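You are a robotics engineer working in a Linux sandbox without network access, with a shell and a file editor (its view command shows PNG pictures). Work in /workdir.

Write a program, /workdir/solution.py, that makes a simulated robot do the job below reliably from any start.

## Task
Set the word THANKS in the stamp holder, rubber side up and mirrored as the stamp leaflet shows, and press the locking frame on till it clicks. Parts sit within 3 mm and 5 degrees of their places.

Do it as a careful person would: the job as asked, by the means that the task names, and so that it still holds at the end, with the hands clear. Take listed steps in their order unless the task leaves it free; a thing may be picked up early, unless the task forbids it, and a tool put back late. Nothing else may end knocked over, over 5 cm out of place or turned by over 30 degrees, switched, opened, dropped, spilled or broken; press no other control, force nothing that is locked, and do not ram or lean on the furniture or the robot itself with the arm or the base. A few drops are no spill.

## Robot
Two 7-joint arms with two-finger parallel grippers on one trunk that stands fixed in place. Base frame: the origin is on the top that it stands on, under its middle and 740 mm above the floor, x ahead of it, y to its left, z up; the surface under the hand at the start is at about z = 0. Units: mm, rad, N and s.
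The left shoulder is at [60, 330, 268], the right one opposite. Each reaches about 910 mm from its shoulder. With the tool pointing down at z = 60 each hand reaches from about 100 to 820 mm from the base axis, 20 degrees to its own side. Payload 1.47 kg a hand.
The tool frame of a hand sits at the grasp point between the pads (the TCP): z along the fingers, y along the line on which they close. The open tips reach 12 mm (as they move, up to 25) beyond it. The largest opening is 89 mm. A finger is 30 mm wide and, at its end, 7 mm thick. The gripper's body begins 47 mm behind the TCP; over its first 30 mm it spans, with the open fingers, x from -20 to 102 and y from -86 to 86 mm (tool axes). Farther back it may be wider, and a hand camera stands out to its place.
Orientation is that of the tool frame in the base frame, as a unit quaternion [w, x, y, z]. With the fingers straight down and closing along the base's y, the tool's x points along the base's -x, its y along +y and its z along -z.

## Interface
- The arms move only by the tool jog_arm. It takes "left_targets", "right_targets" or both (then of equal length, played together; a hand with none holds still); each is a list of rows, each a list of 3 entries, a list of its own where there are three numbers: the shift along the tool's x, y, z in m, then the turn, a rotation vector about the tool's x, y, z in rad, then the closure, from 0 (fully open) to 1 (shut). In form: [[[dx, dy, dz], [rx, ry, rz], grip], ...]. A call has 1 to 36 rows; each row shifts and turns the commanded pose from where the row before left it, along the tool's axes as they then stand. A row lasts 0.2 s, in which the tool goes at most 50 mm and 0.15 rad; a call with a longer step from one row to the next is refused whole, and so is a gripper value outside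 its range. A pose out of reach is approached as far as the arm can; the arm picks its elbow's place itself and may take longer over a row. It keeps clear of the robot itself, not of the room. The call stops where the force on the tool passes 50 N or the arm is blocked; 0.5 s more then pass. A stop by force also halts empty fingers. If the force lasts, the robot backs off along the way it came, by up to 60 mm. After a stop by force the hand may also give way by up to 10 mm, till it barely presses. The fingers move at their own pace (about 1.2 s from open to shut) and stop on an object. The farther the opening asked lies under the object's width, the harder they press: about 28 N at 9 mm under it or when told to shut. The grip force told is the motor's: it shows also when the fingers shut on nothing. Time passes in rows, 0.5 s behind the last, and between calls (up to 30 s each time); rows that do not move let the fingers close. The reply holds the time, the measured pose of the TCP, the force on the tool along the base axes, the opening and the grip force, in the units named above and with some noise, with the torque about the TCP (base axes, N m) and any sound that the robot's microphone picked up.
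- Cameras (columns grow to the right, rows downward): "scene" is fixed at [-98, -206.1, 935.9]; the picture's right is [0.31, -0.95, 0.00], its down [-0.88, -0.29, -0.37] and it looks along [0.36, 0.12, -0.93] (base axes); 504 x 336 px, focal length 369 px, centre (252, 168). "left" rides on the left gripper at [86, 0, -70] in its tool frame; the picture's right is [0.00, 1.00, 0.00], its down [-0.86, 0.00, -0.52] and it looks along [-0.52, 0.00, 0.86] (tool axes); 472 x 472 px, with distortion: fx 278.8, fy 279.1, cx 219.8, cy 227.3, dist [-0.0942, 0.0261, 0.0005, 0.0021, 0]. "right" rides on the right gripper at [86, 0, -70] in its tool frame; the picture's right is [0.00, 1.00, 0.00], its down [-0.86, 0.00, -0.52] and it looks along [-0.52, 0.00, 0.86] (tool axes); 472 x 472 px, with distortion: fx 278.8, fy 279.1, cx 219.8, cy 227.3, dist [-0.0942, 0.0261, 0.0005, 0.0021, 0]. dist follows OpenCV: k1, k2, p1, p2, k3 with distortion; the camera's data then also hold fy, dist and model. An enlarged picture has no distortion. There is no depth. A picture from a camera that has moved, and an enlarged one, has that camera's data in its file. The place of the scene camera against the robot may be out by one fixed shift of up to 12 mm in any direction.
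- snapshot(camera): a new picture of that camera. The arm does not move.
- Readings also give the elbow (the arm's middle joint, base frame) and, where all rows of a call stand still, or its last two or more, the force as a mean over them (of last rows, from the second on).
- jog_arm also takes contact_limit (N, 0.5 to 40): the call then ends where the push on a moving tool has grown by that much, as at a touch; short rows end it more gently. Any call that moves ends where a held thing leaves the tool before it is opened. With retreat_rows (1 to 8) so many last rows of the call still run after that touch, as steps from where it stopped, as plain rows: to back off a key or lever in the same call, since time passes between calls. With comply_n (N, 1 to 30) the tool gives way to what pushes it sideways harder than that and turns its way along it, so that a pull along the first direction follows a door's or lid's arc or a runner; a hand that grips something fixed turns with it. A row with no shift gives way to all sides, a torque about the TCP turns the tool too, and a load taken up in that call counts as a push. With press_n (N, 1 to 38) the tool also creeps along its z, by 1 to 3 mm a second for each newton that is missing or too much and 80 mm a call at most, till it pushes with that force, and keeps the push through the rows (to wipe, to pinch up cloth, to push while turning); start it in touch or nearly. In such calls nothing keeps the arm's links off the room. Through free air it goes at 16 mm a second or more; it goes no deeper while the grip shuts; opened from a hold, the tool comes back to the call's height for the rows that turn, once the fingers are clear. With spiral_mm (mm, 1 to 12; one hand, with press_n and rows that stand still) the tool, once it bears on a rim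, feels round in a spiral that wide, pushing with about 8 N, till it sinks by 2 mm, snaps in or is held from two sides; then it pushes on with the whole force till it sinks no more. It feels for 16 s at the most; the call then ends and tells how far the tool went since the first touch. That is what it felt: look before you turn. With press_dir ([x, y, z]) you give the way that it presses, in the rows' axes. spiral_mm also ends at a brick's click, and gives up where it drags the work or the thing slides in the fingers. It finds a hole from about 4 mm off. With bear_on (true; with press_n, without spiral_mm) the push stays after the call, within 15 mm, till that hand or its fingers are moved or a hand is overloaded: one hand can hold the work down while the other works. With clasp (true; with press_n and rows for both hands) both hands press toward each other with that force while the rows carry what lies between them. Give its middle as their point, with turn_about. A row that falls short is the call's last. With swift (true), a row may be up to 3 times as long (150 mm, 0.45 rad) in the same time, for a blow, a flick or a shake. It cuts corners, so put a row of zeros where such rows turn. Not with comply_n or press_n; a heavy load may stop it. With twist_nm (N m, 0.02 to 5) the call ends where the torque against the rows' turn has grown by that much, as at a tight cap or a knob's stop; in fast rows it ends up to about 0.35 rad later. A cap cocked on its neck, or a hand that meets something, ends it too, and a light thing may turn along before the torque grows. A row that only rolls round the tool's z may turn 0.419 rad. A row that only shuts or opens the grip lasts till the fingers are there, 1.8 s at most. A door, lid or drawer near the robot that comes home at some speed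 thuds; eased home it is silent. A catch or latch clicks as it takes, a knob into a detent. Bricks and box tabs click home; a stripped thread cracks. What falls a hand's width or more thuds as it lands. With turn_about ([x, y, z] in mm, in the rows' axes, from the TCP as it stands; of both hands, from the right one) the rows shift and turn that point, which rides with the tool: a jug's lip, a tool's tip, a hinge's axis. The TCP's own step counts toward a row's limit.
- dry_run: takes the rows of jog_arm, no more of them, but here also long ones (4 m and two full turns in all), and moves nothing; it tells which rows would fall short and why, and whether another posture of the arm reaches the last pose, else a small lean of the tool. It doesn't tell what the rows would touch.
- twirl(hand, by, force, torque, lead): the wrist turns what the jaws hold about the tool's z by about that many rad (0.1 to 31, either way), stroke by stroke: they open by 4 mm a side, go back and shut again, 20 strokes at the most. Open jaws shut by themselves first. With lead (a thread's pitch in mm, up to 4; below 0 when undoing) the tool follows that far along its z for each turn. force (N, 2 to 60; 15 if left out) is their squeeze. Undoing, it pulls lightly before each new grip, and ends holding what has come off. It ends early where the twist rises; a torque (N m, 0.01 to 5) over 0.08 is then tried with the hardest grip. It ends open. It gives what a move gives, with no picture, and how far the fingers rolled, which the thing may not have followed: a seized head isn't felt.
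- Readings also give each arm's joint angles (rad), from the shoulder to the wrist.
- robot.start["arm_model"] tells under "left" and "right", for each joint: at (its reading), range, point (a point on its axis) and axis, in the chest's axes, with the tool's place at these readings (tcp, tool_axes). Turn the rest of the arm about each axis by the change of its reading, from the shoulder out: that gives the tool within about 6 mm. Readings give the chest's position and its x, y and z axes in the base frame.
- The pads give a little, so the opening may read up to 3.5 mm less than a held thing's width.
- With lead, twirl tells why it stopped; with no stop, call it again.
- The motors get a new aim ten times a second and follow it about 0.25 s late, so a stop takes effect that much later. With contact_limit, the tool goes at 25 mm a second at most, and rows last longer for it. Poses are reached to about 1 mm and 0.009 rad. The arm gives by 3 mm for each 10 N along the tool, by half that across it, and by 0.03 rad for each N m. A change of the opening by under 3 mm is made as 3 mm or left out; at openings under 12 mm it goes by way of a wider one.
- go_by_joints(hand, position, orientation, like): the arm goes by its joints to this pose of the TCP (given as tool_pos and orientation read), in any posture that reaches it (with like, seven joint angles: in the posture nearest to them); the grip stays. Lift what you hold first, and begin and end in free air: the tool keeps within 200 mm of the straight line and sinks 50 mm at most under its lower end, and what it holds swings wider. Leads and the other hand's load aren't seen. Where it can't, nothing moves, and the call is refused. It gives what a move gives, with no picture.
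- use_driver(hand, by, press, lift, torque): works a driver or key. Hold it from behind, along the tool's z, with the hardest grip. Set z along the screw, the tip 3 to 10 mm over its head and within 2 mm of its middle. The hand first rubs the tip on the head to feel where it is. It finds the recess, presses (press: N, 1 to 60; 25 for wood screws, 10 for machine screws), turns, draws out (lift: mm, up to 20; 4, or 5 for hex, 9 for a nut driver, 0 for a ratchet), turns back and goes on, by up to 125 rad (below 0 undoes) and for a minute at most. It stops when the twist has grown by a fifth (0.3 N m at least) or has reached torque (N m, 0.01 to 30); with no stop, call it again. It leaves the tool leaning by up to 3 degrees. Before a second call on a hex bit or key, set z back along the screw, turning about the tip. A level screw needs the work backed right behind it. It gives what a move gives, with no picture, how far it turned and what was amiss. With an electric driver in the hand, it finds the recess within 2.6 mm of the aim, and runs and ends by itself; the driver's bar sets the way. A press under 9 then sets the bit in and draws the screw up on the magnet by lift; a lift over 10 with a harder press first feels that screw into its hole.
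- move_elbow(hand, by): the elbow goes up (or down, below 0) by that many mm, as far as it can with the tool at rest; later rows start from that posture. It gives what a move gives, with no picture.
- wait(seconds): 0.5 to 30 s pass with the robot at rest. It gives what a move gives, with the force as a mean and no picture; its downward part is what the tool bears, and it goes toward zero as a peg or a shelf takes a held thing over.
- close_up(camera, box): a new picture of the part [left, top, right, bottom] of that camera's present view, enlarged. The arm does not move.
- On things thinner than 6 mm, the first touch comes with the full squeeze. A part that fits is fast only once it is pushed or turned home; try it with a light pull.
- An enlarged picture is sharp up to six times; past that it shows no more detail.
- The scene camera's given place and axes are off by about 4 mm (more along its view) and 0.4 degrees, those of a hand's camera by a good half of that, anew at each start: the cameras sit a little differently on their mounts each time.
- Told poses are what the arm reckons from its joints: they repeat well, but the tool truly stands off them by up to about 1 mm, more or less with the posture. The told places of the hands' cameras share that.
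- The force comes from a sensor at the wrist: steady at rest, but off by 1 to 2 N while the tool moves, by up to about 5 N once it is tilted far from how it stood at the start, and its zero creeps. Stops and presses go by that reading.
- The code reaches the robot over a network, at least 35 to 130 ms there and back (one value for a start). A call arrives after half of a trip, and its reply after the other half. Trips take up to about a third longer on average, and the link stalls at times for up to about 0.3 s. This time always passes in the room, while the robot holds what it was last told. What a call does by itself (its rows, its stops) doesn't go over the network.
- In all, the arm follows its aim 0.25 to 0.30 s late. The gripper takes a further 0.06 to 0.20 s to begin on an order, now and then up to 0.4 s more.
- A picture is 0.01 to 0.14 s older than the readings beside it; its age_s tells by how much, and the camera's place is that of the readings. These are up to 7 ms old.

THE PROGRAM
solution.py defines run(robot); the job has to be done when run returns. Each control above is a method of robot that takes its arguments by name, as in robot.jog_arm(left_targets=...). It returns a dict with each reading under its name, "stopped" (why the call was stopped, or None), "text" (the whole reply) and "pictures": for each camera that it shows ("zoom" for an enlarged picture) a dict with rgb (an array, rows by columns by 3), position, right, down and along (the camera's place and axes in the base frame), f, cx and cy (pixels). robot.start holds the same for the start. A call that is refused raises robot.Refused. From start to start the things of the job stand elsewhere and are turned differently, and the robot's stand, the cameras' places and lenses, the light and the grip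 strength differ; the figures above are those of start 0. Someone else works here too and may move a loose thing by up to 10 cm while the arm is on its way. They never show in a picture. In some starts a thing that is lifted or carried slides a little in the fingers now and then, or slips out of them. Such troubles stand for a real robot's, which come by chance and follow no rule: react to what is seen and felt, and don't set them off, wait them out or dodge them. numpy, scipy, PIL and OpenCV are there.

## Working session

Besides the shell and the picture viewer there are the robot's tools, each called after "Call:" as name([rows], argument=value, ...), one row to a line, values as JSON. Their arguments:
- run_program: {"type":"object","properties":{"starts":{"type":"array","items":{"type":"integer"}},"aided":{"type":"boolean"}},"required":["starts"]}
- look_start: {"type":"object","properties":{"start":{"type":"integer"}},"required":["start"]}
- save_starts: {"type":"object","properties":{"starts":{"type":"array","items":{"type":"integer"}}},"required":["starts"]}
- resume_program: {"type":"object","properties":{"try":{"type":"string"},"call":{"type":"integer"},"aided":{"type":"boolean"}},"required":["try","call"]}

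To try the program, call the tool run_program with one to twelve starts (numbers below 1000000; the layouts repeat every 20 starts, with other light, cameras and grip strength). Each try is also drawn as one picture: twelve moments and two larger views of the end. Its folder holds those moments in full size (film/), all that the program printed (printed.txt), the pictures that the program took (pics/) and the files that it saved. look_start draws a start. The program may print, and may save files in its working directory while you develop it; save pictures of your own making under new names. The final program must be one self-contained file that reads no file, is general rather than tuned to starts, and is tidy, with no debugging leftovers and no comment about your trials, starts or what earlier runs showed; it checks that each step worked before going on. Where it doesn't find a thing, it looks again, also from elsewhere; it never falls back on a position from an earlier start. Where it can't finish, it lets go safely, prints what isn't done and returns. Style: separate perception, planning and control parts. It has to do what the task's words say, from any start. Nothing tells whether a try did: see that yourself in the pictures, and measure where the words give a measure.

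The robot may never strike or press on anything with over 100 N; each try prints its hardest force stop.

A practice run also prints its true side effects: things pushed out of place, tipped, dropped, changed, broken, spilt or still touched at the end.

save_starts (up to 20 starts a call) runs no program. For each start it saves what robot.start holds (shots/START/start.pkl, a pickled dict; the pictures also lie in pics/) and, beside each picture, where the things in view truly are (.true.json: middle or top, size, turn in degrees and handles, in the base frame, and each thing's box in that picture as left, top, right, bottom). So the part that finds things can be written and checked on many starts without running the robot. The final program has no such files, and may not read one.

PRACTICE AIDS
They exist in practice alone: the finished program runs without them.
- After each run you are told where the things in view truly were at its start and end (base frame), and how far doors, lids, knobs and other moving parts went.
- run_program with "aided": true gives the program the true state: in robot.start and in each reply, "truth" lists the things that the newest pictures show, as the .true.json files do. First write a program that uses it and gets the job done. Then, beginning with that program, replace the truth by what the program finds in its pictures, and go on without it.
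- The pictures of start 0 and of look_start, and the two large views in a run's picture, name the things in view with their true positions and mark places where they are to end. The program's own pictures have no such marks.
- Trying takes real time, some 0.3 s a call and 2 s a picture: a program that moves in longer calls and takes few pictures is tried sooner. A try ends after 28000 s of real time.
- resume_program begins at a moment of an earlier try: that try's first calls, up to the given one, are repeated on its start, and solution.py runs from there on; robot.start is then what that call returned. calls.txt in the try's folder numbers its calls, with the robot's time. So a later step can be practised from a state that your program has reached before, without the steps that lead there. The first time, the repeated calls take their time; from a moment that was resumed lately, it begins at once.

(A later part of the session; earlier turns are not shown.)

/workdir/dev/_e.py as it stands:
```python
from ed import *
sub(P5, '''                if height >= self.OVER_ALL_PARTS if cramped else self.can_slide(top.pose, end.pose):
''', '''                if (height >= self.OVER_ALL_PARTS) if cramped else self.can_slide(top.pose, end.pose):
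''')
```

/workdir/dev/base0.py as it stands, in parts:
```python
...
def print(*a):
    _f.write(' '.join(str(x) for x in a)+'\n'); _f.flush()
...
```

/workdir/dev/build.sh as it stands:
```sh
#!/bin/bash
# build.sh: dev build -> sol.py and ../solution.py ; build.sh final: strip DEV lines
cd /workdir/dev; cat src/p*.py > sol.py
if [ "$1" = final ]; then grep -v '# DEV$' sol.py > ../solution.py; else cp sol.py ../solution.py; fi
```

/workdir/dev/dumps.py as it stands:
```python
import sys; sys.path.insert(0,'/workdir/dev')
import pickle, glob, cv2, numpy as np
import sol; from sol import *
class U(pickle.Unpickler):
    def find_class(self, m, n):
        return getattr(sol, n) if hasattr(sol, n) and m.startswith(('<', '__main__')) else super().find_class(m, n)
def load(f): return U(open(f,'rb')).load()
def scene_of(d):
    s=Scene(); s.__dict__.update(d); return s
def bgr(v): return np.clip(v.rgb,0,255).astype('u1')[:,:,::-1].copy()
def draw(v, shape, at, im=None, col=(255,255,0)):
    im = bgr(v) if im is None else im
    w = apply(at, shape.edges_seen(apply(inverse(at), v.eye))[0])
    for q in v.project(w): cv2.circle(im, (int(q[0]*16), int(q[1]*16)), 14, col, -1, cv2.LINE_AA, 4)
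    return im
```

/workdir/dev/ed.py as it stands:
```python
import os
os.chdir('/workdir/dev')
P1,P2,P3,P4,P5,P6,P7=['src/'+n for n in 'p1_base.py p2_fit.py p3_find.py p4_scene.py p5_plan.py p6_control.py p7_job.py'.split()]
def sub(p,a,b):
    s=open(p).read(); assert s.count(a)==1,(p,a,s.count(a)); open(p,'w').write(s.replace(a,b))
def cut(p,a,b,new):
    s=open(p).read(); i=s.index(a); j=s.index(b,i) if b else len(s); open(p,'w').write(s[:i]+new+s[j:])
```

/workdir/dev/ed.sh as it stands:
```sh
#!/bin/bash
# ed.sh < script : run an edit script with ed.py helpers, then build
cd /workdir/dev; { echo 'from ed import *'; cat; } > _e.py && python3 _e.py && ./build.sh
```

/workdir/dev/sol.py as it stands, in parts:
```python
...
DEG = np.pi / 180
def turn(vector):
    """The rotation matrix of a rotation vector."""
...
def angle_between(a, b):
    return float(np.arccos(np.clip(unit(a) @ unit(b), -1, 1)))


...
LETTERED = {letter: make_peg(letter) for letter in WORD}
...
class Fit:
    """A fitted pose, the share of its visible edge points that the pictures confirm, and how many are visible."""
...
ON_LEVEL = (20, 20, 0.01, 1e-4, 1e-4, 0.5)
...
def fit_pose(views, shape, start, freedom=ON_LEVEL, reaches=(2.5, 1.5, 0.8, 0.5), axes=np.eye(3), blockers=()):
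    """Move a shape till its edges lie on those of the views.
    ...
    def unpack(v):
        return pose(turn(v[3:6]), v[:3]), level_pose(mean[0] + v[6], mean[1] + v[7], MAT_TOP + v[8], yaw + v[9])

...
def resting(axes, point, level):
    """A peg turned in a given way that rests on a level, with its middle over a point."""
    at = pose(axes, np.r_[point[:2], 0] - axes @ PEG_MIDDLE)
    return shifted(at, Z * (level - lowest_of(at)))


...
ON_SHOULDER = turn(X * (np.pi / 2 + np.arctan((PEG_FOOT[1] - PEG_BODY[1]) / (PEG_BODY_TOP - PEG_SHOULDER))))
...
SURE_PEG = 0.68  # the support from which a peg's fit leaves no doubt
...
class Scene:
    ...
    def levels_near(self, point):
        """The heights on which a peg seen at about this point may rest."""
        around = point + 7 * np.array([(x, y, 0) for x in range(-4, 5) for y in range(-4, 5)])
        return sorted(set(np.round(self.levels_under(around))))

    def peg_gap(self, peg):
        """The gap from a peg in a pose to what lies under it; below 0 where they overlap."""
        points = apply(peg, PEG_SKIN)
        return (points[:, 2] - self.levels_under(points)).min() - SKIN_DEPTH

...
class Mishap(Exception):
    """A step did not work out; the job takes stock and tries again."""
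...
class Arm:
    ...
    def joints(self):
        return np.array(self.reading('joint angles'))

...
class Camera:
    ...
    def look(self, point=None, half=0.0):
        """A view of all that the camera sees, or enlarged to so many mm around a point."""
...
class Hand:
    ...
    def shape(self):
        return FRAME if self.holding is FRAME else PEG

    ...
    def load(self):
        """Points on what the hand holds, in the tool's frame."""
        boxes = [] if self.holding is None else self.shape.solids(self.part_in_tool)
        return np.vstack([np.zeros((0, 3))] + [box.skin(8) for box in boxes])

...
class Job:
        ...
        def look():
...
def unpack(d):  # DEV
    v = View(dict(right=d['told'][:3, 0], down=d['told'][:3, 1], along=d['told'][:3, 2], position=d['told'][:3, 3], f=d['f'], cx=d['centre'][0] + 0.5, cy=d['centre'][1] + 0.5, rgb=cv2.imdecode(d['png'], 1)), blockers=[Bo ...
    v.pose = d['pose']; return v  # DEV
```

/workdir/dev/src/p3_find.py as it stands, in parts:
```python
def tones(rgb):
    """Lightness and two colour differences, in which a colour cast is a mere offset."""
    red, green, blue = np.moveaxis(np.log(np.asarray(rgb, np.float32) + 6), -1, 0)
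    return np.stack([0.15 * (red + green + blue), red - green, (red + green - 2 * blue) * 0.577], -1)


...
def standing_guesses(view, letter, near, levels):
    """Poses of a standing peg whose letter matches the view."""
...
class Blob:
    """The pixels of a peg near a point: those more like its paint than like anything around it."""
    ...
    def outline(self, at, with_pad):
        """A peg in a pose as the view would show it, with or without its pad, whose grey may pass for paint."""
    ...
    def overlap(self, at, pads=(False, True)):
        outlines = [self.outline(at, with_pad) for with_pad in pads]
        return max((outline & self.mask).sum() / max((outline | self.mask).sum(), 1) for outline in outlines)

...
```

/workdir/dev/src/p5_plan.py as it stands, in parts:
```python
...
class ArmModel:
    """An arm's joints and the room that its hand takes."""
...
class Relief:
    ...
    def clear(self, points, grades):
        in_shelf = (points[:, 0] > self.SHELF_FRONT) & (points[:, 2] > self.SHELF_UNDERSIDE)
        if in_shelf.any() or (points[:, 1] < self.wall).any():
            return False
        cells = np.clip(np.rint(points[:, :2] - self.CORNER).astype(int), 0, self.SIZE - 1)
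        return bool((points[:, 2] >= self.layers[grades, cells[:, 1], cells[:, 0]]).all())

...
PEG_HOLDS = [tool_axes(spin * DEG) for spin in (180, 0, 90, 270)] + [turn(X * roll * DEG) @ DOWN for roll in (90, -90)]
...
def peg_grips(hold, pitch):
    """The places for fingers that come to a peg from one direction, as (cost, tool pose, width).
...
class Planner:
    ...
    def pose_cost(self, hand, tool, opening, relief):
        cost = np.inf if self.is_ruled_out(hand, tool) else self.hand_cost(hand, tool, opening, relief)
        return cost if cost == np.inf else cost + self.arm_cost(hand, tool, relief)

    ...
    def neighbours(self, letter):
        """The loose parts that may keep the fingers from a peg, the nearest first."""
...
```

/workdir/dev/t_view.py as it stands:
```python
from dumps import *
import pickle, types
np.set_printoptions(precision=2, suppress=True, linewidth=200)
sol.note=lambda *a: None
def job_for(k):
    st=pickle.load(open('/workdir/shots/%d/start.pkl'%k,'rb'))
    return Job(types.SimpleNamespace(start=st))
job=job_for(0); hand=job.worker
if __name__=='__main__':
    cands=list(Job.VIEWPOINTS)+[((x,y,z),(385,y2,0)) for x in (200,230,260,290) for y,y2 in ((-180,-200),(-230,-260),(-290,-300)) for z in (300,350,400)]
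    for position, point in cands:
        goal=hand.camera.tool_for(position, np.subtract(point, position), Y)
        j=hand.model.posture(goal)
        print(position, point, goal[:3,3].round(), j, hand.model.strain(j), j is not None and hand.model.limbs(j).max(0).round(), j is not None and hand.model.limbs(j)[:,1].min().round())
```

```bash
cd /workdir/dev; cat > t_cover.py <<'E'
from t_view import *
import sys,collections,time
job=job_for(207)
sc,letter,ro=load('/workdir/runs/053_start107/nograsp038.pkl')
job.scene.__dict__.update(sc); job.scene.loose={}
pl=job.planner
relief=pl.relief()
ArmModel.SPARE_ANGLE=float(sys.argv[1])
def feasible(peg):
  for hand in ('right','left'):
    for hold,pitch in itertools.product(range(6),range(-180,180,10)):
      axes=peg[:3,:3]@PEG_HOLDS[hold]@turn(Y*pitch*DEG)
      if abs(axes[2,1])>0.55 or angle_between(axes[:,2],-Z)>76*DEG: continue
      for cost,tool,width in sorted(peg_grips(hold,pitch),key=lambda g:g[0])[::7]:
        t=peg@tool
        if pl.pose_cost(hand,t,width+9,relief)<np.inf: return hand[0]
  return '.'
rng=np.random.default_rng(0)
for y in range(-260,261,40):
  row=[]
  for x in (-30,0,30,60,90):
    if np.hypot(x,y)<60 or np.hypot(x-60,abs(y)-330)<90: row.append('       '); continue
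    s=''
    for yaw in range(0,360,60):
      s+=feasible(resting(turn(Z*(yaw+15)*DEG)@ON_SHOULDER,np.array([x,y,0.]),0.))
    s+=feasible(resting(turn(Z*rng.uniform(0,6)),np.array([x,y,0.]),0.)).upper()
    row.append(s)
  print('%5d'%y,'  '.join(row),flush=True)
E
(time python t_cover.py 0.2 > c1.txt) 2>&1 | grep real & python t_cover.py 0.06 > c2.txt; wait; paste c1.txt c2.txt
```

```text
real	1m2.941s
 -260 rrrrrrR  .rr.rr.                           	 -260 rrrrrrR  .rrrrrR                           
 -220 .rrrrrR  .rrrrrR  .rrrrrR  .rrr.rR  l.rr.lR	 -220 rrrrrrR  .rrrrrR  .rrrrrR  .rrrrrR  l.rrrlR
 -180 rrrrrrR  lrrrrrR  lrrrrrR  lrrrlrL  .rlrlrL	 -180 rrrrrrR  lrrrrrR  lrrrrrR  lrrrrrR  .rrrrrR
 -140 rr.rrrR  lrrrrrR  lrrrrrR  lrrrrrR  lrlrrrR	 -140 rrrrrrR  rrrrrrR  lrrrrrR  lrrrrrR  rrrrrrR
 -100 rrrrrrR  rl.rl.R  rr.rllL  lrrrrrR  lrrrrrR	 -100 rrrrrrR  rrrrrrR  rrrrrrL  rrrrrrR  rrrrrrR
  -60 .rr.rrR  .lr.rrR  .r..rlR  rrrrrlL  rrrrrrR	  -60 .rr.rrR  .rr.rrR  .rr.rrR  rrrrrrR  rrrrrrR
  -20                            .rl.rrR  rrr.rrR	  -20                            .rr.rrR  rrrrrrR
   20                            ..rrrrR  .rrrrrR	   20                            ..rrrrR  .rrrrrR
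   60 .rrlrrR  .rr.rrR  .rr.rrR  lrrrrrR  rrrrrrR	   60 lrrlrrR  lrrlrrR  lrrlrrR  rrrrrrR  rrrrrrR
  100 rr.rrlR  rrrrrrR  rrrrrrR  rrrrrrR  rrrrrrR	  100 rr.rrlR  rrrrrrR  rrrrrrR  rrrrrrR  rrrrrrR
  140 rrrrrrR  rrrrrlR  rrrrrrR  rrrrrrR  rrrrrrR	  140 rrrrrrR  rrrrrlR  rrrrrrR  rrrrrrR  rrrrrrR
  180 rrrrrrR  rrrrrrR  rrrrrlR  rrrrrrR  rrrrrrR	  180 rrrrrrR  rrrrrrR  rrrrrrR  rrrrrrR  rrrrrrR
  220 rrrrrrR  lrrlrlR  lrr.rlR  lrrlrrR  rrr.r.R	  220 rrrrrrR  lrrlrlR  lrr.rrR  lrrlrrR  rrr.rlR
  260 l.lrllL  ..l.llR                           	  260 lllrllL  llllllR                           
```

```bash
cd /workdir/runs; python - <<'E'
import glob,re,collections
rows=[]
for f in sorted(glob.glob('0[2-5]*/log.txt')):
    L=open(f).read().split('\n')
    for i,l in enumerate(L):
        m=re.match(r'  peg (\w) \[\(np.float64\(([-\d.]+)\), ([\d.]+), (\d+)\)',l)
        if m:
            r,s,t=float(m[2]),float(m[3]),int(m[4])
            rows.append((f[:-8],m[1],r,s,t,L[i+1][:5]=='hover'))
print(len(rows))
h=collections.Counter((min(round(r*5)/5,1.6), s>0.68) for _,_,r,s,_,_ in rows)
print(sorted(h.items()))
for r in rows:
    if r[2]<1.15 and r[3]>0.68: print(r)
E
```

```text
2085
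[((0.2, False), 1), ((0.4, False), 1), ((0.6, False), 5), ((0.6, True), 3), ((0.8, False), 8), ((0.8, True), 7), ((1.0, False), 3), ((1.0, True), 3), ((1.2, False), 2), ((1.2, True), 19), ((1.4, False), 4), ((1.4, True), 77), ((1.6, False), 19), ((1.6, True), 1933)]
('033_start21', 'H', 1.08, 0.88, 27, True)
('033_start26', 'K', 0.81, 0.7, 14, False)
('034_start42', 'H', 1.14, 0.89, 18, True)
('034_start48', 'H', 0.98, 0.73, 60, True)
('042_start67', 'K', 0.63, 0.79, 165, False)
('053_start107', 'K', 0.74, 0.77, 163, False)
('053_start107', 'K', 0.72, 0.7, 115, False)
('053_start107', 'K', 0.84, 0.86, 179, False)
('053_start107', 'K', 0.95, 1.0, 176, True)
('053_start107', 'K', 0.67, 0.97, 179, False)
('053_start107', 'K', 0.7, 0.89, 97, False)
('053_start107', 'K', 0.66, 0.88, 179, False)
('053_start107', 'K', 0.77, 0.7, 117, False)
('053_start107', 'K', 0.73, 0.69, 150, False)
```

```bash
cd /workdir/dev; ./ed.sh <<'E'
sub(P3, '''    return fit if rating > 0.95 or fit and fit.support > SURE_PEG else None
''', '''    if rating > 0.95 or fit and fit.support > SURE_PEG and scene.peg_gap(fit.pose) > -6:
        return Fit(fit.pose, min(fit.support, rating - 0.45), fit.count)
    return None
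''')
sub(P3, '''    """The fit of a letter's peg near a point, whether it stands, lies or leans on something; or None."""
''', '''    """The fit of a letter's peg near a point, whether it stands, lies or leans on something; or None.

    Its support is cut down where the paint does not bear the edges out.
    """
''')
sub(P7, '''tiles = [camera.look((x, y, 0), 135) for x in (130, 370) for y in (-300, -100, 100, 300) if letters]''',
 '''tiles = [camera.look((x, y, 0), 145) for x in (100, 370) for y in (-300, -100, 100, 300) if letters]''')
sub(P7, '''(points[:, 0] > 0) &''', '''(points[:, 0] > -60) &''')
sub(P5, '''    SPARE_ANGLE = 0.2
''', '''    # How far the joints stay from their ends: as a rule, and where nothing else helps.
    SPARE_ANGLE, LEAST_SPARE_ANGLE = 0.2, 0.06
''')
sub(P5, '''        self.mount = mount
''', '''        self.mount, self.spare_angle = mount, self.SPARE_ANGLE
''')
sub(P5, '''        return np.inf if spare < self.SPARE_ANGLE else max(0.0, 0.6 - spare)
''', '''        if spare < self.spare_angle or joints[5] < self.SPARE_ANGLE:
            return np.inf
        return max(0.0, 0.6 - spare) + 10 * max(0.0, self.SPARE_ANGLE - spare)
''')
sub(P5, '''    def is_ruled_out(self, hand, tool):''', '''    def widen_choice(self):
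        """Offer the poses that failed once more, and also ones near the joints' ends."""
        self.ruled_out.clear()
        self.arm_costs.clear()
        for model in self.models.values():
            model.spare_angle = model.LEAST_SPARE_ANGLE

    def is_ruled_out(self, hand, tool):''')
sub(P7, '''        self.planner.ruled_out.clear()
        for other in self.planner.neighbours(letter):''', '''        self.planner.widen_choice()
        for other in self.planner.neighbours(letter):''')
sub(P7, '''                self.planner.ruled_out.clear()
                raise Mishap('no grasp was found for the frame')''', '''                self.planner.widen_choice()
                raise Mishap('no grasp was found for the frame')''')
E
grep -n "hover K\|MISHAP" ../runs/053_start107/log.txt | head -3; grep -n "jog_arm" ../runs/053_start107/calls.txt | awk -F: '$1>380 && $1<470' | cut -c1-150 | head -40; cat exp.sh; cat x_pegdrop.py | head -60
```

```text
312:hover K lay right tip [-0.   -0.37  1.58] tool z [-0.34 -0.3  -0.89] [ 78.15 -38.01  13.49] [0.17 0.  ] 0.88
318:MISHAP Mishap('the fingers shut to 0.0 mm')
337:hover K lay right tip [-0.   -7.99  9.  ] tool z [-0.73 -0.66  0.21] [ 25.56 -88.38  13.5 ] [25.71  1.32] 0.83
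382:382 414.3 s jog_arm
384:384 416.6 s jog_arm
386:386 418.9 s jog_arm
388:388 422.3 s jog_arm
389:389 423.5 s jog_arm
390:390 424.7 s jog_arm
394:394 431.4 s jog_arm
400:400 434.8 s jog_arm
403:403 437.3 s jog_arm
404:404 439.7 s jog_arm
405:405 441.2 s jog_arm
406:406 442.7 s jog_arm
408:408 444.9 s jog_arm
410:410 447.6 s jog_arm
413:413 449.5 s jog_arm
414:414 450.7 s jog_arm
431:431 482.1 s jog_arm
437:437 487.8 s jog_arm
443:443 509.9 s jog_arm
448:448 514.3 s jog_arm
449:449 516.7 s jog_arm
450:450 518.1 s jog_arm
451:451 519.3 s jog_arm
459:459 529.3 s jog_arm
462:462 534.3 s jog_arm
463:463 536.3 s jog_arm
464:464 538.0 s jog_arm
465:465 539.5 s jog_arm
466:466 540.7 s jog_arm
469:469 557.0 s jog_arm
#!/bin/bash
cd /workdir/dev; ./build.sh; cat $1 >> ../solution.py

import random, time
class DropJob(Job):
    left = 6
    rng = random.Random(time.time())
    def insert_peg(self, hand):
        rng, arm = self.rng, hand.arm
        if self.left == 0 or rng.random() < 0.45: return Job.insert_peg(self, hand)
        self.left -= 1
        letter = hand.holding
        mode = rng.choice(['here', 'way', 'way', 'over'])
        seat_at = self.planner.seated_pose(letter, inverse(hand.part_in_tool))
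        if mode == 'here':
            goal = lifted_to(arm.tool, 105)
            arm.travel(goal)
        else:
            goal = hand.tool_for(shifted(seat_at, Z * 44))
            if mode == 'way':
                share = rng.uniform(0.2, 1.0)
                goal[:2, 3] = arm.tool[:2, 3] + share * (goal[:2, 3] - arm.tool[:2, 3]); goal[2, 3] = 125
            else:
                goal[:2, 3] += [rng.uniform(-8, 8), rng.uniform(-8, 8)]; goal[2, 3] += 12
            if not self.go(hand, goal): return Job.insert_peg(self, hand)
        way = np.array([rng.uniform(-1, 1), rng.uniform(-1, 1), 0]) * (3 if mode == 'over' else 12)
        rows = arm.rows([shifted(arm.tool, way * k) for k in (1, 2, 3)])
        for row in rows: row[2] = 0.55
        arm.closure = 0.55
        arm.jog(rows)
        arm.rise(40); arm.set_opening(0); arm.rest(); hand.camera.look()
        t = [t for t in self.link.readings.get('truth', []) if t['name'].startswith(dict(zip(WORD, 'pink yellow green blue orange purple'.split()))[letter] + ' letter')]
        t = t and (t[0]['centre'], t[0]['tilt'])
        print('DROP', letter, mode, t); note('DROP', letter, mode, str(t))
        hand.feel()
        raise Mishap('dropped')
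def run(robot):
    job = DropJob(robot)
    for stage in (job.work, job.empty_hands, job.withdraw):
        stage()
    job.report()
```

Call:
run_program(starts=[107], aided=true)

```text
start 107: the program ran to its end; ended at 819 s after 752 calls; force stops 0; side effects: none; picture: runs/054_start107/film.png
truly, at the start (base frame, mm): pink letter peg middle [270.0, 173.0, 28.0], turned -62.0 degrees; yellow letter peg middle [333.0, -173.0, 28.0], turned 109.0 degrees; green letter peg middle [70.0, 63.0, 11.0], turned -105.0 degrees; blue letter peg middle [129.0, 152.0, 28.0], turned 23.0 degrees; orange letter peg middle [65.0, -51.0, 11.0], turned 132.0 degrees; purple letter peg middle [142.0, -110.0, 28.0], turned -14.0 degrees; locking frame middle [305.0, -29.0, 18.0], turned -108.0 degrees; stamp leaflet middle [489.0, -46.0, 133.0], turned -87.0 degrees; purple scrapbook album middle [517.0, 575.0, 48.0], turned -95.0 degrees; grey scrapbook album middle [517.0, 575.0, 16.0], turned -87.0 degrees; stamp project board middle [227.0, 0.0, 14.0], turned -90.0 degrees; stamp holder middle [209.0, 0.0, 21.0], turned -90.0 degrees
truly, at the end (base frame, mm): pink letter peg middle [209.0, -56.0, 38.0], turned -90.0 degrees; yellow letter peg middle [209.0, -33.0, 38.0], turned 90.0 degrees; green letter peg middle [209.0, -10.0, 38.0], turned -90.0 degrees; blue letter peg middle [209.0, 14.0, 38.0], turned 90.0 degrees; orange letter peg middle [210.0, 37.0, 38.0], turned -90.0 degrees; purple letter peg middle [209.0, 60.0, 38.0], turned 90.0 degrees; locking frame middle [209.0, 2.0, 30.0], turned -90.0 degrees; red twine spool middle [577.0, -530.0, 40.0], turned 90.0 degrees
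Looking again: the A is no longer where it was
Looking again: the A is no longer where it was
The word is set and the frame has clicked on.
```

```bash
cd /workdir/dev; ls x_*.py; grep -l -i "resum\|snapshot" x_*.py; sed -n 400,412p ../runs/053_start107/calls.txt; grep -n "MISHAP\|hover K" ../runs/053_start107/log.txt | head -3; sed -n 305,323p ../runs/053_start107/log.txt | cut -c1-150; grep -n "hover A\|MISHAP\|survey\|peg A" ../runs/054_start107/log.txt | cut -c1-200
```

```text
x_common.py
x_drop.py
x_pegdrop.py
x_res.py
x_swing.py
x_swing2.py
x_swing3.py
x_swing4.py
x_common.py
x_drop.py
x_res.py
400 434.8 s jog_arm
401 435.9 s wait
402 435.9 s close_up
403 437.3 s jog_arm
404 439.7 s jog_arm
405 441.2 s jog_arm
406 442.7 s jog_arm
407 443.7 s wait
408 444.9 s jog_arm
409 446.0 s wait
410 447.6 s jog_arm
411 447.7 s dry_run
412 448.3 s dry_run
312:hover K lay right tip [-0.   -0.37  1.58] tool z [-0.34 -0.3  -0.89] [ 78.15 -38.01  13.49] [0.17 0.  ] 0.88
318:MISHAP Mishap('the fingers shut to 0.0 mm')
337:hover K lay right tip [-0.   -7.99  9.  ] tool z [-0.73 -0.66  0.21] [ 25.56 -88.38  13.5 ] [25.71  1.32] 0.83
  snap 47
holder False [209.2    1.61   9.78] [  0.01   0.01 -89.95] 1.00 387
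seated? N [-0.68  0.09  0.5 ] 0.96
  jog r 1 {} [209.2  19.6 123.5] q [ 1.12 -0.08  0.07  2.44 -0.04  0.87 -0.35] F [0.0, -0.3, 0.1] op 34.00 None 
  swing r [ 85.8 -31.5 105.1] q [ 1.15 -0.06  0.16  2.48  0.28  1.14  0.41] [-0.16 -0.    0.16  0.    0.    0.   -0.  ] None 
  jog r 1 {} [ 85.5 -31.6  90. ] q [ 1.15 -0.02  0.16  2.49  0.29  1.1   0.39] F [0.4, -1.3, 0.1] op 34.00 None 
  peg K [(np.float64(1.81), 0.88, 97), (np.float64(1.8), 0.87, 97), (np.float64(1.8), 0.87, 97)]
hover K lay right tip [-0.   -0.37  1.58] tool z [-0.34 -0.3  -0.89] [ 78.15 -38.01  13.49] [0.17 0.  ] 0.88
  snap 48
  jog r 1 {} [ 85.2 -32.3  76.9] q [1.15 0.01 0.17 2.5  0.29 1.04 0.39] F [0.2, -1.4, 0.0] op 34.00 None 
  jog r 9 {'contact_limit': 5} [ 85.4 -30.6  35.1] q [1.15 0.14 0.18 2.51 0.3  0.92 0.36] F [0.4, -1.4, 0.0] op 34.00 None 
  jog r 1 {} [ 85.4 -30.7  35.1] q [1.15 0.14 0.18 2.51 0.3  0.92 0.36] F [0.2, -1.4, 0.2] op 0.00 None 
  jog r 1 {} [ 85.4 -30.7  35.1] q [1.15 0.14 0.18 2.51 0.3  0.92 0.36] F [0.3, -1.4, 0.1] op 34.00 None 
MISHAP Mishap('the fingers shut to 0.0 mm')
  jog r 3 {} [ 85.3 -31.  105.5] q [ 1.13 -0.05  0.18  2.48  0.29  1.14  0.4 ] F [0.2, -1.2, 0.0] op 34.00 None 
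  jog r 1 {} [ 85.2 -30.9 105. ] q [ 1.13 -0.05  0.18  2.47  0.29  1.14  0.4 ] F [0.3, -1.3, -0.1] op 88.80 None 
  jog r 3 {} [ 85.6 -31.2 210.7] q [ 1.1  -0.24  0.18  2.32  0.28  1.47  0.45] F [0.3, -1.3, 0.2] op 88.80 None 
  jog r 3 {} [177.8 -15.4 209.8] q [ 1.   -0.06  0.09  2.15  0.17  1.51  0.3 ] F [0.1, -1.7, 0.4] op 88.80 None 
  swing r [253.2 -52.9 388.8] q [ 0.84 -0.45 -0.01  2.01  0.17  1.59 -2.36] [ 0.01 -0.   -0.01  0.   -0.   -0.    0.01] None 
36:  peg A [(np.float64(1.7), 0.87, 97)]
40:survey {'T': array([270., 173.,  28.]), 'H': array([ 333., -172.,   28.]), 'A': array([69., 64., 11.]), 'N': array([129., 153.,  28.]), 'K': array([ 65., -50.,  11.]), 'S': array([ 142., -109.,   2
45:survey {'T': array([270., 173.,  28.]), 'H': array([ 333., -172.,   28.]), 'A': array([69., 64., 11.]), 'N': array([129., 153.,  28.]), 'K': array([ 65., -50.,  11.]), 'S': array([ 142., -109.,   2
132:  peg A [(np.float64(1.79), 0.86, 97), (np.float64(1.79), 0.86, 97), (np.float64(1.79), 0.86, 97)]
133:hover A lay right tip [-0.    1.85 15.  ] tool z [-0.36  0.1  -0.93] [86.61 59.36 13.49] [0.1 0. ] 0.86
159:  peg A [(np.float64(1.73), 0.75, 97), (np.float64(1.41), 0.52, 97), (np.float64(1.4), 0.48, 97)]
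160:hover A stand right tip [-0.    2.13 13.71] tool z [-0.25  0.3  -0.92] [274.23 134.    23.49] [0.67 0.  ] 0.75
185:  peg A []
186:MISHAP Mishap('the A is no longer where it was')
197:  peg A []
201:survey {'N': array([129., 153.,  28.]), 'K': array([ 65., -50.,  11.]), 'S': array([ 142., -109.,   28.]), 'A': array([293., 333.,  18.])} [208.73   1.12  11.32] 1
203:  peg A [(np.float64(1.71), 0.86, 0)]
204:survey {'N': array([129., 153.,  28.]), 'K': array([ 65., -50.,  11.]), 'S': array([ 142., -109.,   28.]), 'A': array([288., 330.,  18.])} [208.73   1.12  11.32] 0
209:  peg A []
210:MISHAP Mishap('the A is no longer where it was')
223:  peg A []
227:survey {'N': array([129., 153.,  28.]), 'K': array([ 65., -50.,  11.]), 'S': array([ 142., -109.,   28.]), 'A': array([288., 330.,  18.])} [208.7    0.96  11.29] 2
232:  peg A [(np.float64(1.69), 0.83, 0)]
233:survey {'N': array([129., 153.,  28.]), 'K': array([ 65., -50.,  11.]), 'S': array([ 142., -109.,   28.]), 'A': array([288., 330.,  18.])} [208.7    0.96  11.29] 0
237:  peg A [(np.float64(1.71), 0.85, 0), (np.float64(1.7), 0.84, 0), (np.float64(1.69), 0.83, 0)]
238:hover A insert right tip [-4.5 -0.  24.8] tool z [-0.  0. -1.] [288.73 330.58  -0.  ] [0.8 0. ] 0.85
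```

```bash
cd /workdir/runs/054_start107; sed -n 160,238p log.txt | grep -v "snap\|^bar\|^holder\|^frame" | cut -c1-170; ls *.pkl | tr '\n' ' '; cat ../../dev/x_res.py ../../dev/x_common.py | head -60
```

```text
hover A stand right tip [-0.    2.13 13.71] tool z [-0.25  0.3  -0.92] [274.23 134.    23.49] [0.67 0.  ] 0.75
  jog r 1 {} [288.8 115.6  88.7] q [0.93 0.26 0.05 2.2  0.62 0.67 1.37] F [0.9, -0.2, -0.9] op 34.40 None 
  jog r 9 {'contact_limit': 5} [289.3 115.6  45.8] q [0.92 0.36 0.08 2.19 0.68 0.58 1.29] F [1.1, -0.1, -1.1] op 34.40 None 
  jog r 1 {} [289.6 115.5  46.7] q [0.92 0.36 0.08 2.19 0.68 0.58 1.29] F [0.6, -0.7, 1.6] op 20.00 None 
  jog r 3 {} [289.3 114.9 101.4] q [0.93 0.24 0.05 2.19 0.6  0.7  1.39] F [1.0, -0.3, -1.0] op 20.00 None 
held [ 0.17 -1.37  0.27] [ 0.31  0.75 -0.19] 0.86 229
  leg declined 1 [(False, array([289., 115., 101.])), (False, array([289., 115., 105.])), (True, array([278., 323., 360.]))]
  leg declined 1 [(False, array([289., 115., 101.])), (False, array([289., 115., 105.])), (True, array([278., 323., 280.]))]
  jog r 1 {} [289.5 115.1 105.4] q [0.93 0.23 0.05 2.19 0.59 0.71 1.4 ] F [0.7, -0.3, -1.2] op 20.00 None 
  swing r [260.1  40.  200.5] q [ 1.01 -0.13  0.07  2.27  0.01  1.    2.15] [-0.07 -0.    0.07  0.    0.01 -0.   -0.  ] None 
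  swing r [277.8 323.6 104.6] q [ 1.4   0.66 -0.01  1.71 -1.55  0.69  2.14] [ 0.01  0.   -0.01 -0.    0.01  0.   -0.01] None 
  jog r 1 {} [277.4 323.   78.7] q [ 1.41  0.71 -0.02  1.7  -1.6   0.68  2.22] F [0.7, 2.9, 1.5] op 20.00 None 
set down stand [293.22 333.28   3.73]
held [ 0.02 -0.01  0.  ] [-0.05  0.09  0.2 ] 0.93 233
  jog r 1 {} [276.1 322.8  71.2] q [ 1.41  0.73 -0.02  1.69 -1.61  0.68  2.22] F [0.7, 2.6, 1.4] op 20.00 None 
  jog r 7 {'contact_limit': 5} [277.2 322.9  37.8] q [ 1.42  0.81 -0.02  1.66 -1.65  0.69  2.29] F [0.6, 2.6, 1.4] op 20.00 None 
  jog r 10 {'contact_limit': 4} [276.7 323.1  31. ] q [ 1.42  0.82 -0.03  1.65 -1.68  0.68  2.31] F [0.7, 2.7, 2.2] op 20.00 stopped in row 7 (right hand): the force on t
  jog r 1 {} [277.  322.3  31.1] q [ 1.41  0.81 -0.03  1.66 -1.68  0.68  2.32] F [0.9, 2.4, 1.3] op 30.40 None 
  jog r 3 {} [276.9 322.9  85.1] q [ 1.4   0.7  -0.01  1.7  -1.6   0.68  2.2 ] F [0.8, 2.8, 1.2] op 30.40 None 
  jog r 1 {} [276.9 322.4 104.7] q [ 1.39  0.65  0.    1.72 -1.57  0.69  2.16] F [0.9, 2.7, 1.3] op 30.40 None 
  swing r [269.7  -0.1 104.9] q [ 0.99 -0.06  0.01  2.5   0.    0.7   2.05] [-0.01 -0.    0.01  0.    0.    0.   -0.  ] None 
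  jog r 10 {} [296.2 329.  104.3] q [ 1.19  1.    0.07  0.88 -0.07  1.26  2.3 ] F [-0.1, -0.3, 0.1] op 30.40 None 
  peg A []
MISHAP Mishap('the A is no longer where it was')
  jog r 1 {} [296.4 329.  104.7] q [ 1.19  0.99  0.07  0.89 -0.07  1.26  2.3 ] F [0.1, -0.5, 0.0] op 30.40 None 
  jog r 1 {} [296.1 329.  105.5] q [ 1.19  0.99  0.07  0.89 -0.07  1.26  2.3 ] F [-0.2, -0.2, -0.2] op 88.40 None 
  jog r 10 {} [269.8   0.4 105.1] q [ 0.97 -0.06  0.04  2.5   0.    0.7   2.05] F [0.0, 0.1, 0.0] op 88.40 None 
  swing r [253.1 -53.  388.6] q [ 0.84 -0.44 -0.01  2.01  0.17  1.59 -2.36] [ 0.01  0.   -0.   -0.   -0.    0.    0.01] None 
  peg A []
  peg N [(np.float64(1.61), 0.8, 0), (np.float64(1.17), 0.57, 0)]
  peg K [(np.float64(1.83), 0.89, 97)]
  peg S [(np.float64(1.66), 0.84, 0)]
survey {'N': array([129., 153.,  28.]), 'K': array([ 65., -50.,  11.]), 'S': array([ 142., -109.,   28.]), 'A': array([293., 333.,  18.])} [208.73   1.12  11.32] 1
  swing r [264.2  83.7 316.7] q [ 0.9  -0.1   0.09  1.92  0.26  1.3  -2.3 ] [-0.09 -0.    0.09 -0.    0.01  0.   -0.  ] None 
  peg A [(np.float64(1.71), 0.86, 0)]
survey {'N': array([129., 153.,  28.]), 'K': array([ 65., -50.,  11.]), 'S': array([ 142., -109.,   28.]), 'A': array([288., 330.,  18.])} [208.73   1.12  11.32] 0
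  jog r 1 {} [264.6  83.  316.7] q [ 0.9  -0.1   0.08  1.92  0.26  1.3  -2.3 ] F [0.6, -0.5, -0.5] op 32.00 None 
  swing r [269.9  -1.1 104.6] q [ 0.84 -0.06  0.16  2.5   0.01  0.7   2.03] [-0.16 -0.    0.16  0.    0.01  0.   -0.01] None 
  jog r 10 {} [291.5 327.5 107.4] q [ 1.15  0.98  0.18  0.92 -0.16  1.25  2.34] F [-0.2, -0.1, -0.2] op 32.00 None 
  jog r 1 {} [291.  325.7 103.4] q [ 1.14  0.97  0.18  0.94 -0.16  1.24  2.34] F [-0.5, -0.2, 0.1] op 32.00 None 
  peg A []
MISHAP Mishap('the A is no longer where it was')
  jog r 1 {} [291.  325.5 105.1] q [ 1.14  0.97  0.18  0.94 -0.16  1.24  2.34] F [0.0, -0.2, 0.0] op 32.00 None 
  jog r 1 {} [291.  325.4 105.1] q [ 1.14  0.97  0.18  0.94 -0.16  1.24  2.34] F [-0.1, -0.3, 0.2] op 88.80 None 
  jog r 10 {} [269.2  -0.5 104.2] q [ 0.84 -0.06  0.17  2.51  0.02  0.69  2.04] F [0.2, 0.0, 0.2] op 88.80 None 
  swing r [260.3 -74.9 389.1] q [ 0.79 -0.48 -0.01  2.03  0.17  1.62 -2.42] [ 0.01 -0.   -0.01 -0.   -0.    0.    0.  ] None 
  peg A []
  peg N [(np.float64(1.61), 0.79, 0), (np.float64(1.12), 0.53, 0)]
  peg K [(np.float64(1.85), 0.91, 97)]
  peg S [(np.float64(1.57), 0.78, 0)]
survey {'N': array([129., 153.,  28.]), 'K': array([ 65., -50.,  11.]), 'S': array([ 142., -109.,   28.]), 'A': array([288., 330.,  18.])} [208.7    0.96  11.29] 2
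  swing r [271.3  63.3 316.9] q [ 0.85 -0.14  0.09  1.96  0.27  1.31 -2.34] [-0.1   0.    0.09 -0.    0.01  0.01 -0.01] None 
  peg A [(np.float64(1.69), 0.83, 0)]
survey {'N': array([129., 153.,  28.]), 'K': array([ 65., -50.,  11.]), 'S': array([ 142., -109.,   28.]), 'A': array([288., 330.,  18.])} [208.7    0.96  11.29] 0
  jog r 1 {} [271.7  62.6 317. ] q [ 0.85 -0.14  0.09  1.96  0.27  1.31 -2.35] F [0.4, -0.2, -0.7] op 31.60 None 
  swing r [270.1   0.1 105.2] q [ 0.84 -0.06  0.16  2.5   0.02  0.7   2.03] [-0.16 -0.    0.16 -0.    0.02  0.   -0.02] None 
  jog r 10 {} [291.1 325.9 103.7] q [ 1.15  0.98  0.18  0.94 -0.16  1.24  2.34] F [0.0, -0.1, 0.0] op 31.60 None 
  peg A [(np.float64(1.71), 0.85, 0), (np.float64(1.7), 0.84, 0), (np.float64(1.69), 0.83, 0)]
hover A insert right tip [-4.5 -0.  24.8] tool z [-0.  0. -1.] [288.73 330.58  -0.  ] [0.8 0. ] 0.85
frameon065.pkl frameon066.pkl held007.pkl held008.pkl held009.pkl held011.pkl held012.pkl held013.pkl held015.pkl held016.pkl held018.pkl held019.pkl held033.pkl held034.pkl held035.pkl held036.pkl held037.pkl held038.pkl held039.pkl held040.pkl held042.pkl held043.pkl held044.pkl held046.pkl held047.pkl held049.pkl held050.pkl held052.pkl held053.pkl held054.pkl held056.pkl held057.pkl held059.pkl held060.pkl held061.pkl held062.pkl held063.pkl held064.pkl peg000.pkl peg001.pkl peg002.pkl peg003.pkl peg004.pkl peg005.pkl peg006.pkl peg010.pkl peg014.pkl peg017.pkl peg020.pkl peg021.pkl peg022.pkl peg023.pkl peg024.pkl peg025.pkl peg026.pkl peg027.pkl peg028.pkl peg029.pkl peg030.pkl peg031.pkl peg032.pkl peg041.pkl peg045.pkl peg048.pkl peg051.pkl peg055.pkl peg058.pkl 
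def run(robot):
    job = resumed_job(robot); job.scene.seated = set(); job.back_off = lambda: None
    for stage in (job.work, job.empty_hands, job.withdraw):
        stage()
    job.report()

ARM_MODEL = {'left': {'at': [0.67632, -0.33266, -0.26861, 2.14588, -0.08901, 1.31755, -2.69863], 'range': [[-3.05433, 3.05433], [-2.02458, 2.05949], [-3.05433, 3.05433], [-0.05236, 3.15905], [-3.05433, 3.05433], [-1.65806, 3.10669], [-3.05433, 3.05433]], 'point': [[60.0, 330.0, 0.0], [60.0, 330.0, 0.0], [-14.6, 389.9, 277.0], [31.4, 370.8, 293.5], [351.3, 226.2, 282.6], [351.3, 226.2, 282.6], [419.9, 193.5, 185.7]], 'axis': [[0.0, 0.0, -1.0], [0.6259, 0.7799, 0.0], [0.2547, -0.2044, -0.9452], [0.4079, 0.9089, -0.0867], [-0.8743, 0.4162, 0.2499], [0.4297, 0.903, -0.0006], [-0.0004, 0.0008, 1.0]], 'slides': [False, False, False, False, False, False, False], 'tcp': [420.0, 193.4, 35.9], 'tool_axes': [[-1.0, 0.0011, -0.0004], [0.0011, 1.0, -0.0008], [0.0004, -0.0008, -1.0]]}, 'right': {'at': [1.04859, -0.48642, -0.39968, 2.16334, -0.18326, 1.43309, -2.42304], 'range': [[-3.05433, 3.05433], [-2.02458, 2.05949], [-3.05433, 3.05433], [-0.05236, 3.15905], [-3.05433, 3.05433], [-1.65806, 3.10669], [-3.05433, 3.05433]], 'point': [[60.0, -330.0, 0.0], [60.0, -330.0, 0.0], [-8.3, -448.7, 259.1], [30.7, -421.8, 281.7], [303.7, -202.9, 310.4], [303.7, -202.9, 310.4], [361.0, -152.8, 213.4]], 'axis': [[0.0, 0.0, 1.0], [-0.8667, 0.4988, 0.0], [-0.2332, -0.4051, 0.8841], [-0.6268, 0.7577, 0.1819], [0.747, 0.6507, -0.1366], [-0.6567, 0.7541, 0.0013], [-0.0003, 0.0015, -1.0]], 'slides': [False, False, False, False, False, False, False], 'tcp': [361.0, -152.6, 63.6], 'tool_axes': [[-1.0, 0.002, 0.0003], [0.002, 1.0, 0.0015], [-0.0003, 0.0015, -1.0]]}}
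def resumed_job(robot, cls=None):
    robot.start.setdefault('arm_model', ARM_MODEL)
    robot.start['pictures'] = {side: robot.snapshot(camera=side)['pictures'][side] for side in ('left', 'right')}
    job = (cls or Job)(robot)
    job.scene.seated = set(WORD)
    job.hands[HELPER].parked = True
    return job
def true_frame(job):
    for t in job.link.readings.get('truth', []):
        if 'frame' in t['name']: return t
def drop_frame(job, offset, along=0.0, speed=30.0):
    hand, scene = job.worker, job.scene
    arm = hand.arm
    arm.travel(lifted_to(arm.tool, 105))
    goal = hand.tool_for(scene.holder @ FRAME_SEAT @ pose(at=(along, offset, 0)) @ (np.eye(4) if hand.part_in_tool[0, 0] < 0 else HALF_TURN))
    goal[2, 3] = 105
    way = unit((scene.holder[:3, 3] - arm.tool[:3, 3]) * (1, 1, 0))
    arm.travel(shifted(goal, -way * speed * 2))
    rows = arm.rows([shifted(goal, way * speed * k) for k in (-1, 0, 1)])
    for row in rows[1:]: row[2] = 0.3
    arm.closure = 0.3
    arm.jog(rows)
    hand.holding = None
```

```bash
cd /workdir/dev; cat > t_pk.py <<'E'
from t_view import *
import sys
ims=[]
for n in sys.argv[2:]:
    v,letter,pt,sc=load(f'/workdir/runs/{sys.argv[1]}/peg{n}.pkl')
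    im=cv2.imdecode(v['png'],1)[...,::-1].copy(); im=cv2.resize(im,(300,300))
    cv2.putText(im,f'{n} {letter} {np.round(pt)}',(3,15),0,0.5,(255,255,255),1); ims.append(im)
while len(ims)%4: ims.append(ims[0]*0)
cv2.imwrite('/tmp/v.png',np.vstack([np.hstack(ims[i:i+4]) for i in range(0,len(ims),4)]))
E
python t_pk.py 054_start107 017 020 021 024 025 026 027 030 031 032
```

```text
(no output)
```

View /tmp/v.png

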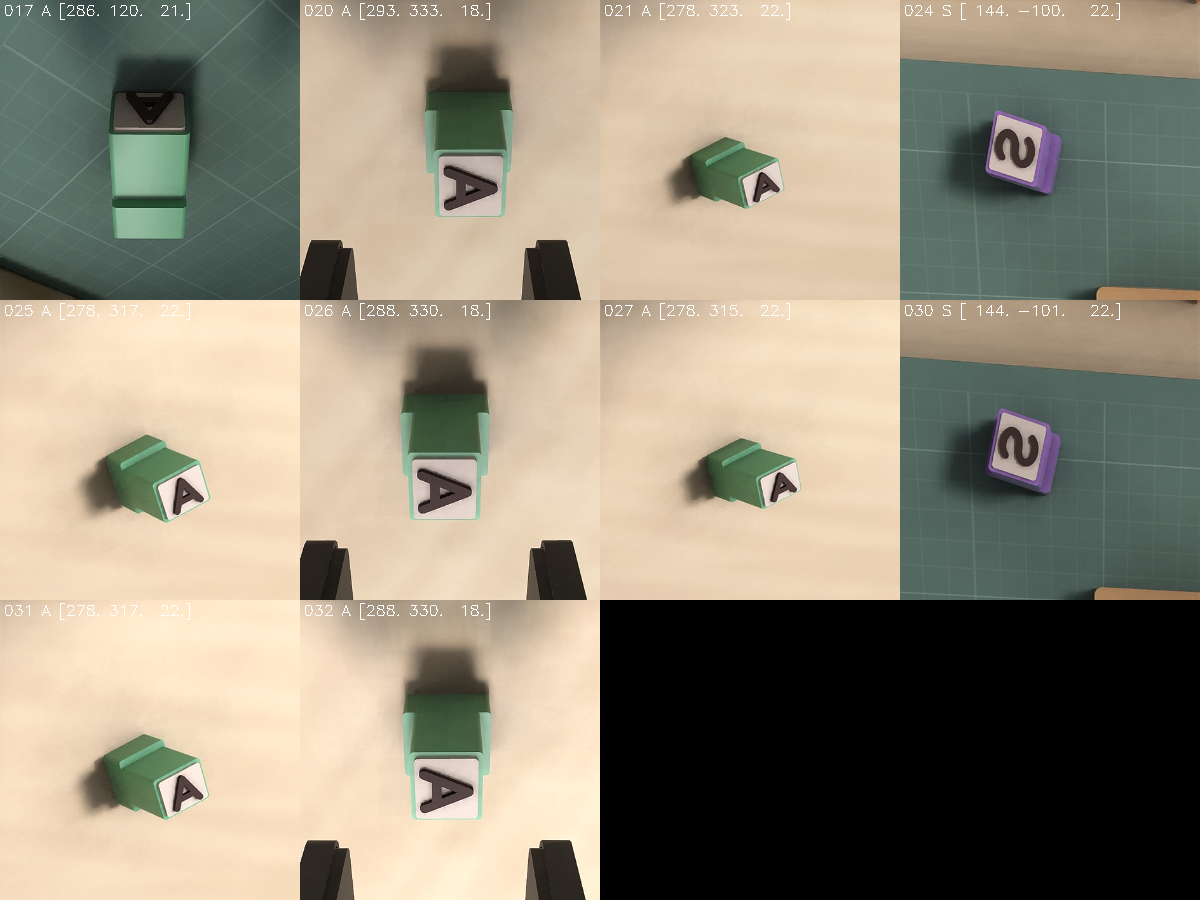

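```bash
cd /workdir/dev; sed -n 1,125p src/p3_find.py | awk '/^PAINTS|^def tones|^def paint_map|^def white_balance|^# .*paint|^# .*hue/{f=1} /^def find_board|^def find_leaflet|^class |^def find_bar|^def holder_pattern/{f=0} f'; cat > t_pk2.py <<'E'
from t_view import *
import sys
for n in sys.argv[2:]:
    v,letter,pt,sc=load(f'/workdir/runs/{sys.argv[1]}/peg{n}.pkl')
    job.scene.__dict__.update(sc); view=unpack(v)
    blob=Blob(view,letter,pt)
    at=standing_guesses(view,letter,pt,job.scene.levels_near(pt))
    if not at: print('no guess'); continue
    fit=fit_pose([view],LETTERED[letter],at[0],ON_LEVEL,(1.5,.8,.5))
    inside=blob.outline(fit.pose,False)
    t=cv2.resize(view.smooth,inside.shape[::-1],interpolation=cv2.INTER_AREA)[inside]
    tt=tones(t); hue=np.degrees(np.arctan2(tt[:,2],tt[:,1])); 
    print(n,round(fit.support,2),blob.lead[inside].mean().round(2),blob.overlap(fit.pose).round(2),np.percentile(hue,(10,50,90)),np.percentile(np.hypot(tt[:,1],tt[:,2]),(10,50,90)),np.median(t,0))
E
python t_pk2.py 054_start107 020 021 025 026 027 031 032
```

```text
def tones(rgb):
    """Lightness and two colour differences, in which a colour cast is a mere offset."""
    red, green, blue = np.moveaxis(np.log(np.asarray(rgb, np.float32) + 6), -1, 0)
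    return np.stack([0.15 * (red + green + blue), red - green, (red + green - 2 * blue) * 0.577], -1)


def white_balance(view, board):
    """The gains that give the mat its own colour."""
    grid = np.stack(np.meshgrid(np.arange(-190, 191, 8), np.arange(-100, 101, 8), [MAT_TOP]), -1).reshape(-1, 3)
    points = apply(board, grid)
    return MAT_COLOUR / np.median(sample(view.smooth, view.project(points[view.shows(points)])[None])[0], axis=0)


def yellowness(rgb):
    return tones(rgb)[..., 1:] @ np.float32([-1, 1])


def paint_map(view, letter, slack=1.0):
    """How much each pixel looks like the paint of a letter's peg, from 0 to 1."""
    hue, leeway, pale, full = PAINTS[letter]
    _, a, b = np.moveaxis(tones(view.smooth), -1, 0)
    off = np.abs(wrap(np.arctan2(b, a) - hue * DEG)) / (slack * leeway * DEG)
    saturation = np.hypot(a, b) * np.interp(view.smooth[..., 1], (168, 192), (1, 1.8))  # highlights are washed out
    bright = np.clip((view.smooth.max(-1) - 20) / 15, 0, 1)
    return np.clip(3 - 3 * off, 0, 1) * np.clip((saturation - pale) / (full - pale), 0, 1) * bright


def paint_spots(view, letter, level, allowed, count=8):
020 0.83 0.02 0.0 [125.8  141.05 166.83] [0.2  0.37 0.4 ] [56.08 79.   53.07]
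021 0.8 0.07 0.85 [103.61 137.47 159.44] [0.27 0.38 0.42] [ 80.02 108.48  74.06]
025 0.86 0.1 0.85 [112.49 136.24 164.87] [0.29 0.37 0.41] [ 92.85 123.77  85.56]
026 0.85 0.05 0.86 [116.93 141.17 167.14] [0.19 0.36 0.39] [61.69 85.18 57.88]
027 0.82 0.07 0.86 [106.36 138.14 159.9 ] [0.28 0.38 0.42] [ 83.47 113.12  76.76]
031 0.84 0.09 0.85 [109.77 136.39 163.37] [0.28 0.37 0.41] [ 93.52 124.23  86.08]
032 0.85 0.1 0.86 [115.87 141.16 167.39] [0.19 0.36 0.39] [68.86 94.34 64.37]
```

```bash
cd /workdir/dev; grep -n -B4 -A4 "^PAINTS" src/*.py; ls t_*.py | tr '\n' ' '; cat dumps.py; ls ../runs/*/peg*.pkl | wc -l
```

```text
src/p1_base.py-208-
src/p1_base.py-209-MAT_COLOUR, WOOD_COLOUR, POCKET_COLOUR = (87, 105, 96), (165, 132, 93), (80, 63, 44)
src/p1_base.py-210-PAPER_COLOUR, TABLE_COLOUR, HEAD_COLOUR = (195, 195, 195), (167, 155, 134), (135, 128, 125)
src/p1_base.py-211-# Each peg's paint: its hue, the leeway in hue, and the saturations between which a pixel comes to count.
src/p1_base.py:212:PAINTS = {'T': (4, 22, 0.18, 0.30), 'H': (83, 12, 0.55, 0.75), 'A': (177, 18, 0.30, 0.42),
src/p1_base.py-213-          'N': (-116, 20, 0.35, 0.50), 'K': (61, 12, 0.66, 0.80), 'S': (-62, 24, 0.25, 0.38)}
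src/p1_base.py-214-
src/p1_base.py-215-STROKE_WIDTH = 2.35
src/p1_base.py-216-_S_HALF = [(-3.9, 3.9), (-2.2, 5.2), (0, 5.5), (2.4, 5.1), (3.8, 3.9), (4.15, 2.4), (3.2, 0.8), (0, 0)]
t_back.py t_cover.py t_find.py t_held.py t_held2.py t_held2_lib.py t_held3.py t_hover.py t_lint.py t_ng.py t_ng2.py t_park.py t_peg.py t_peg2.py t_pk.py t_pk2.py t_plan.py t_real.py t_reg.py t_route.py t_route2.py t_route3.py t_seat.py t_starts.py t_sw10.py t_sw2.py t_sw3.py t_sw4.py t_sw5.py t_sw6.py t_sw7.py t_sw8.py t_sw9.py t_swings.py t_view.py import sys; sys.path.insert(0,'/workdir/dev')
import pickle, glob, cv2, numpy as np
import sol; from sol import *
class U(pickle.Unpickler):
    def find_class(self, m, n):
        return getattr(sol, n) if hasattr(sol, n) and m.startswith(('<', '__main__')) else super().find_class(m, n)
def load(f): return U(open(f,'rb')).load()
def scene_of(d):
    s=Scene(); s.__dict__.update(d); return s
def bgr(v): return np.clip(v.rgb,0,255).astype('u1')[:,:,::-1].copy()
def draw(v, shape, at, im=None, col=(255,255,0)):
    im = bgr(v) if im is None else im
    w = apply(at, shape.edges_seen(apply(inverse(at), v.eye))[0])
    for q in v.project(w): cv2.circle(im, (int(q[0]*16), int(q[1]*16)), 14, col, -1, cv2.LINE_AA, 4)
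    return im
2581
```

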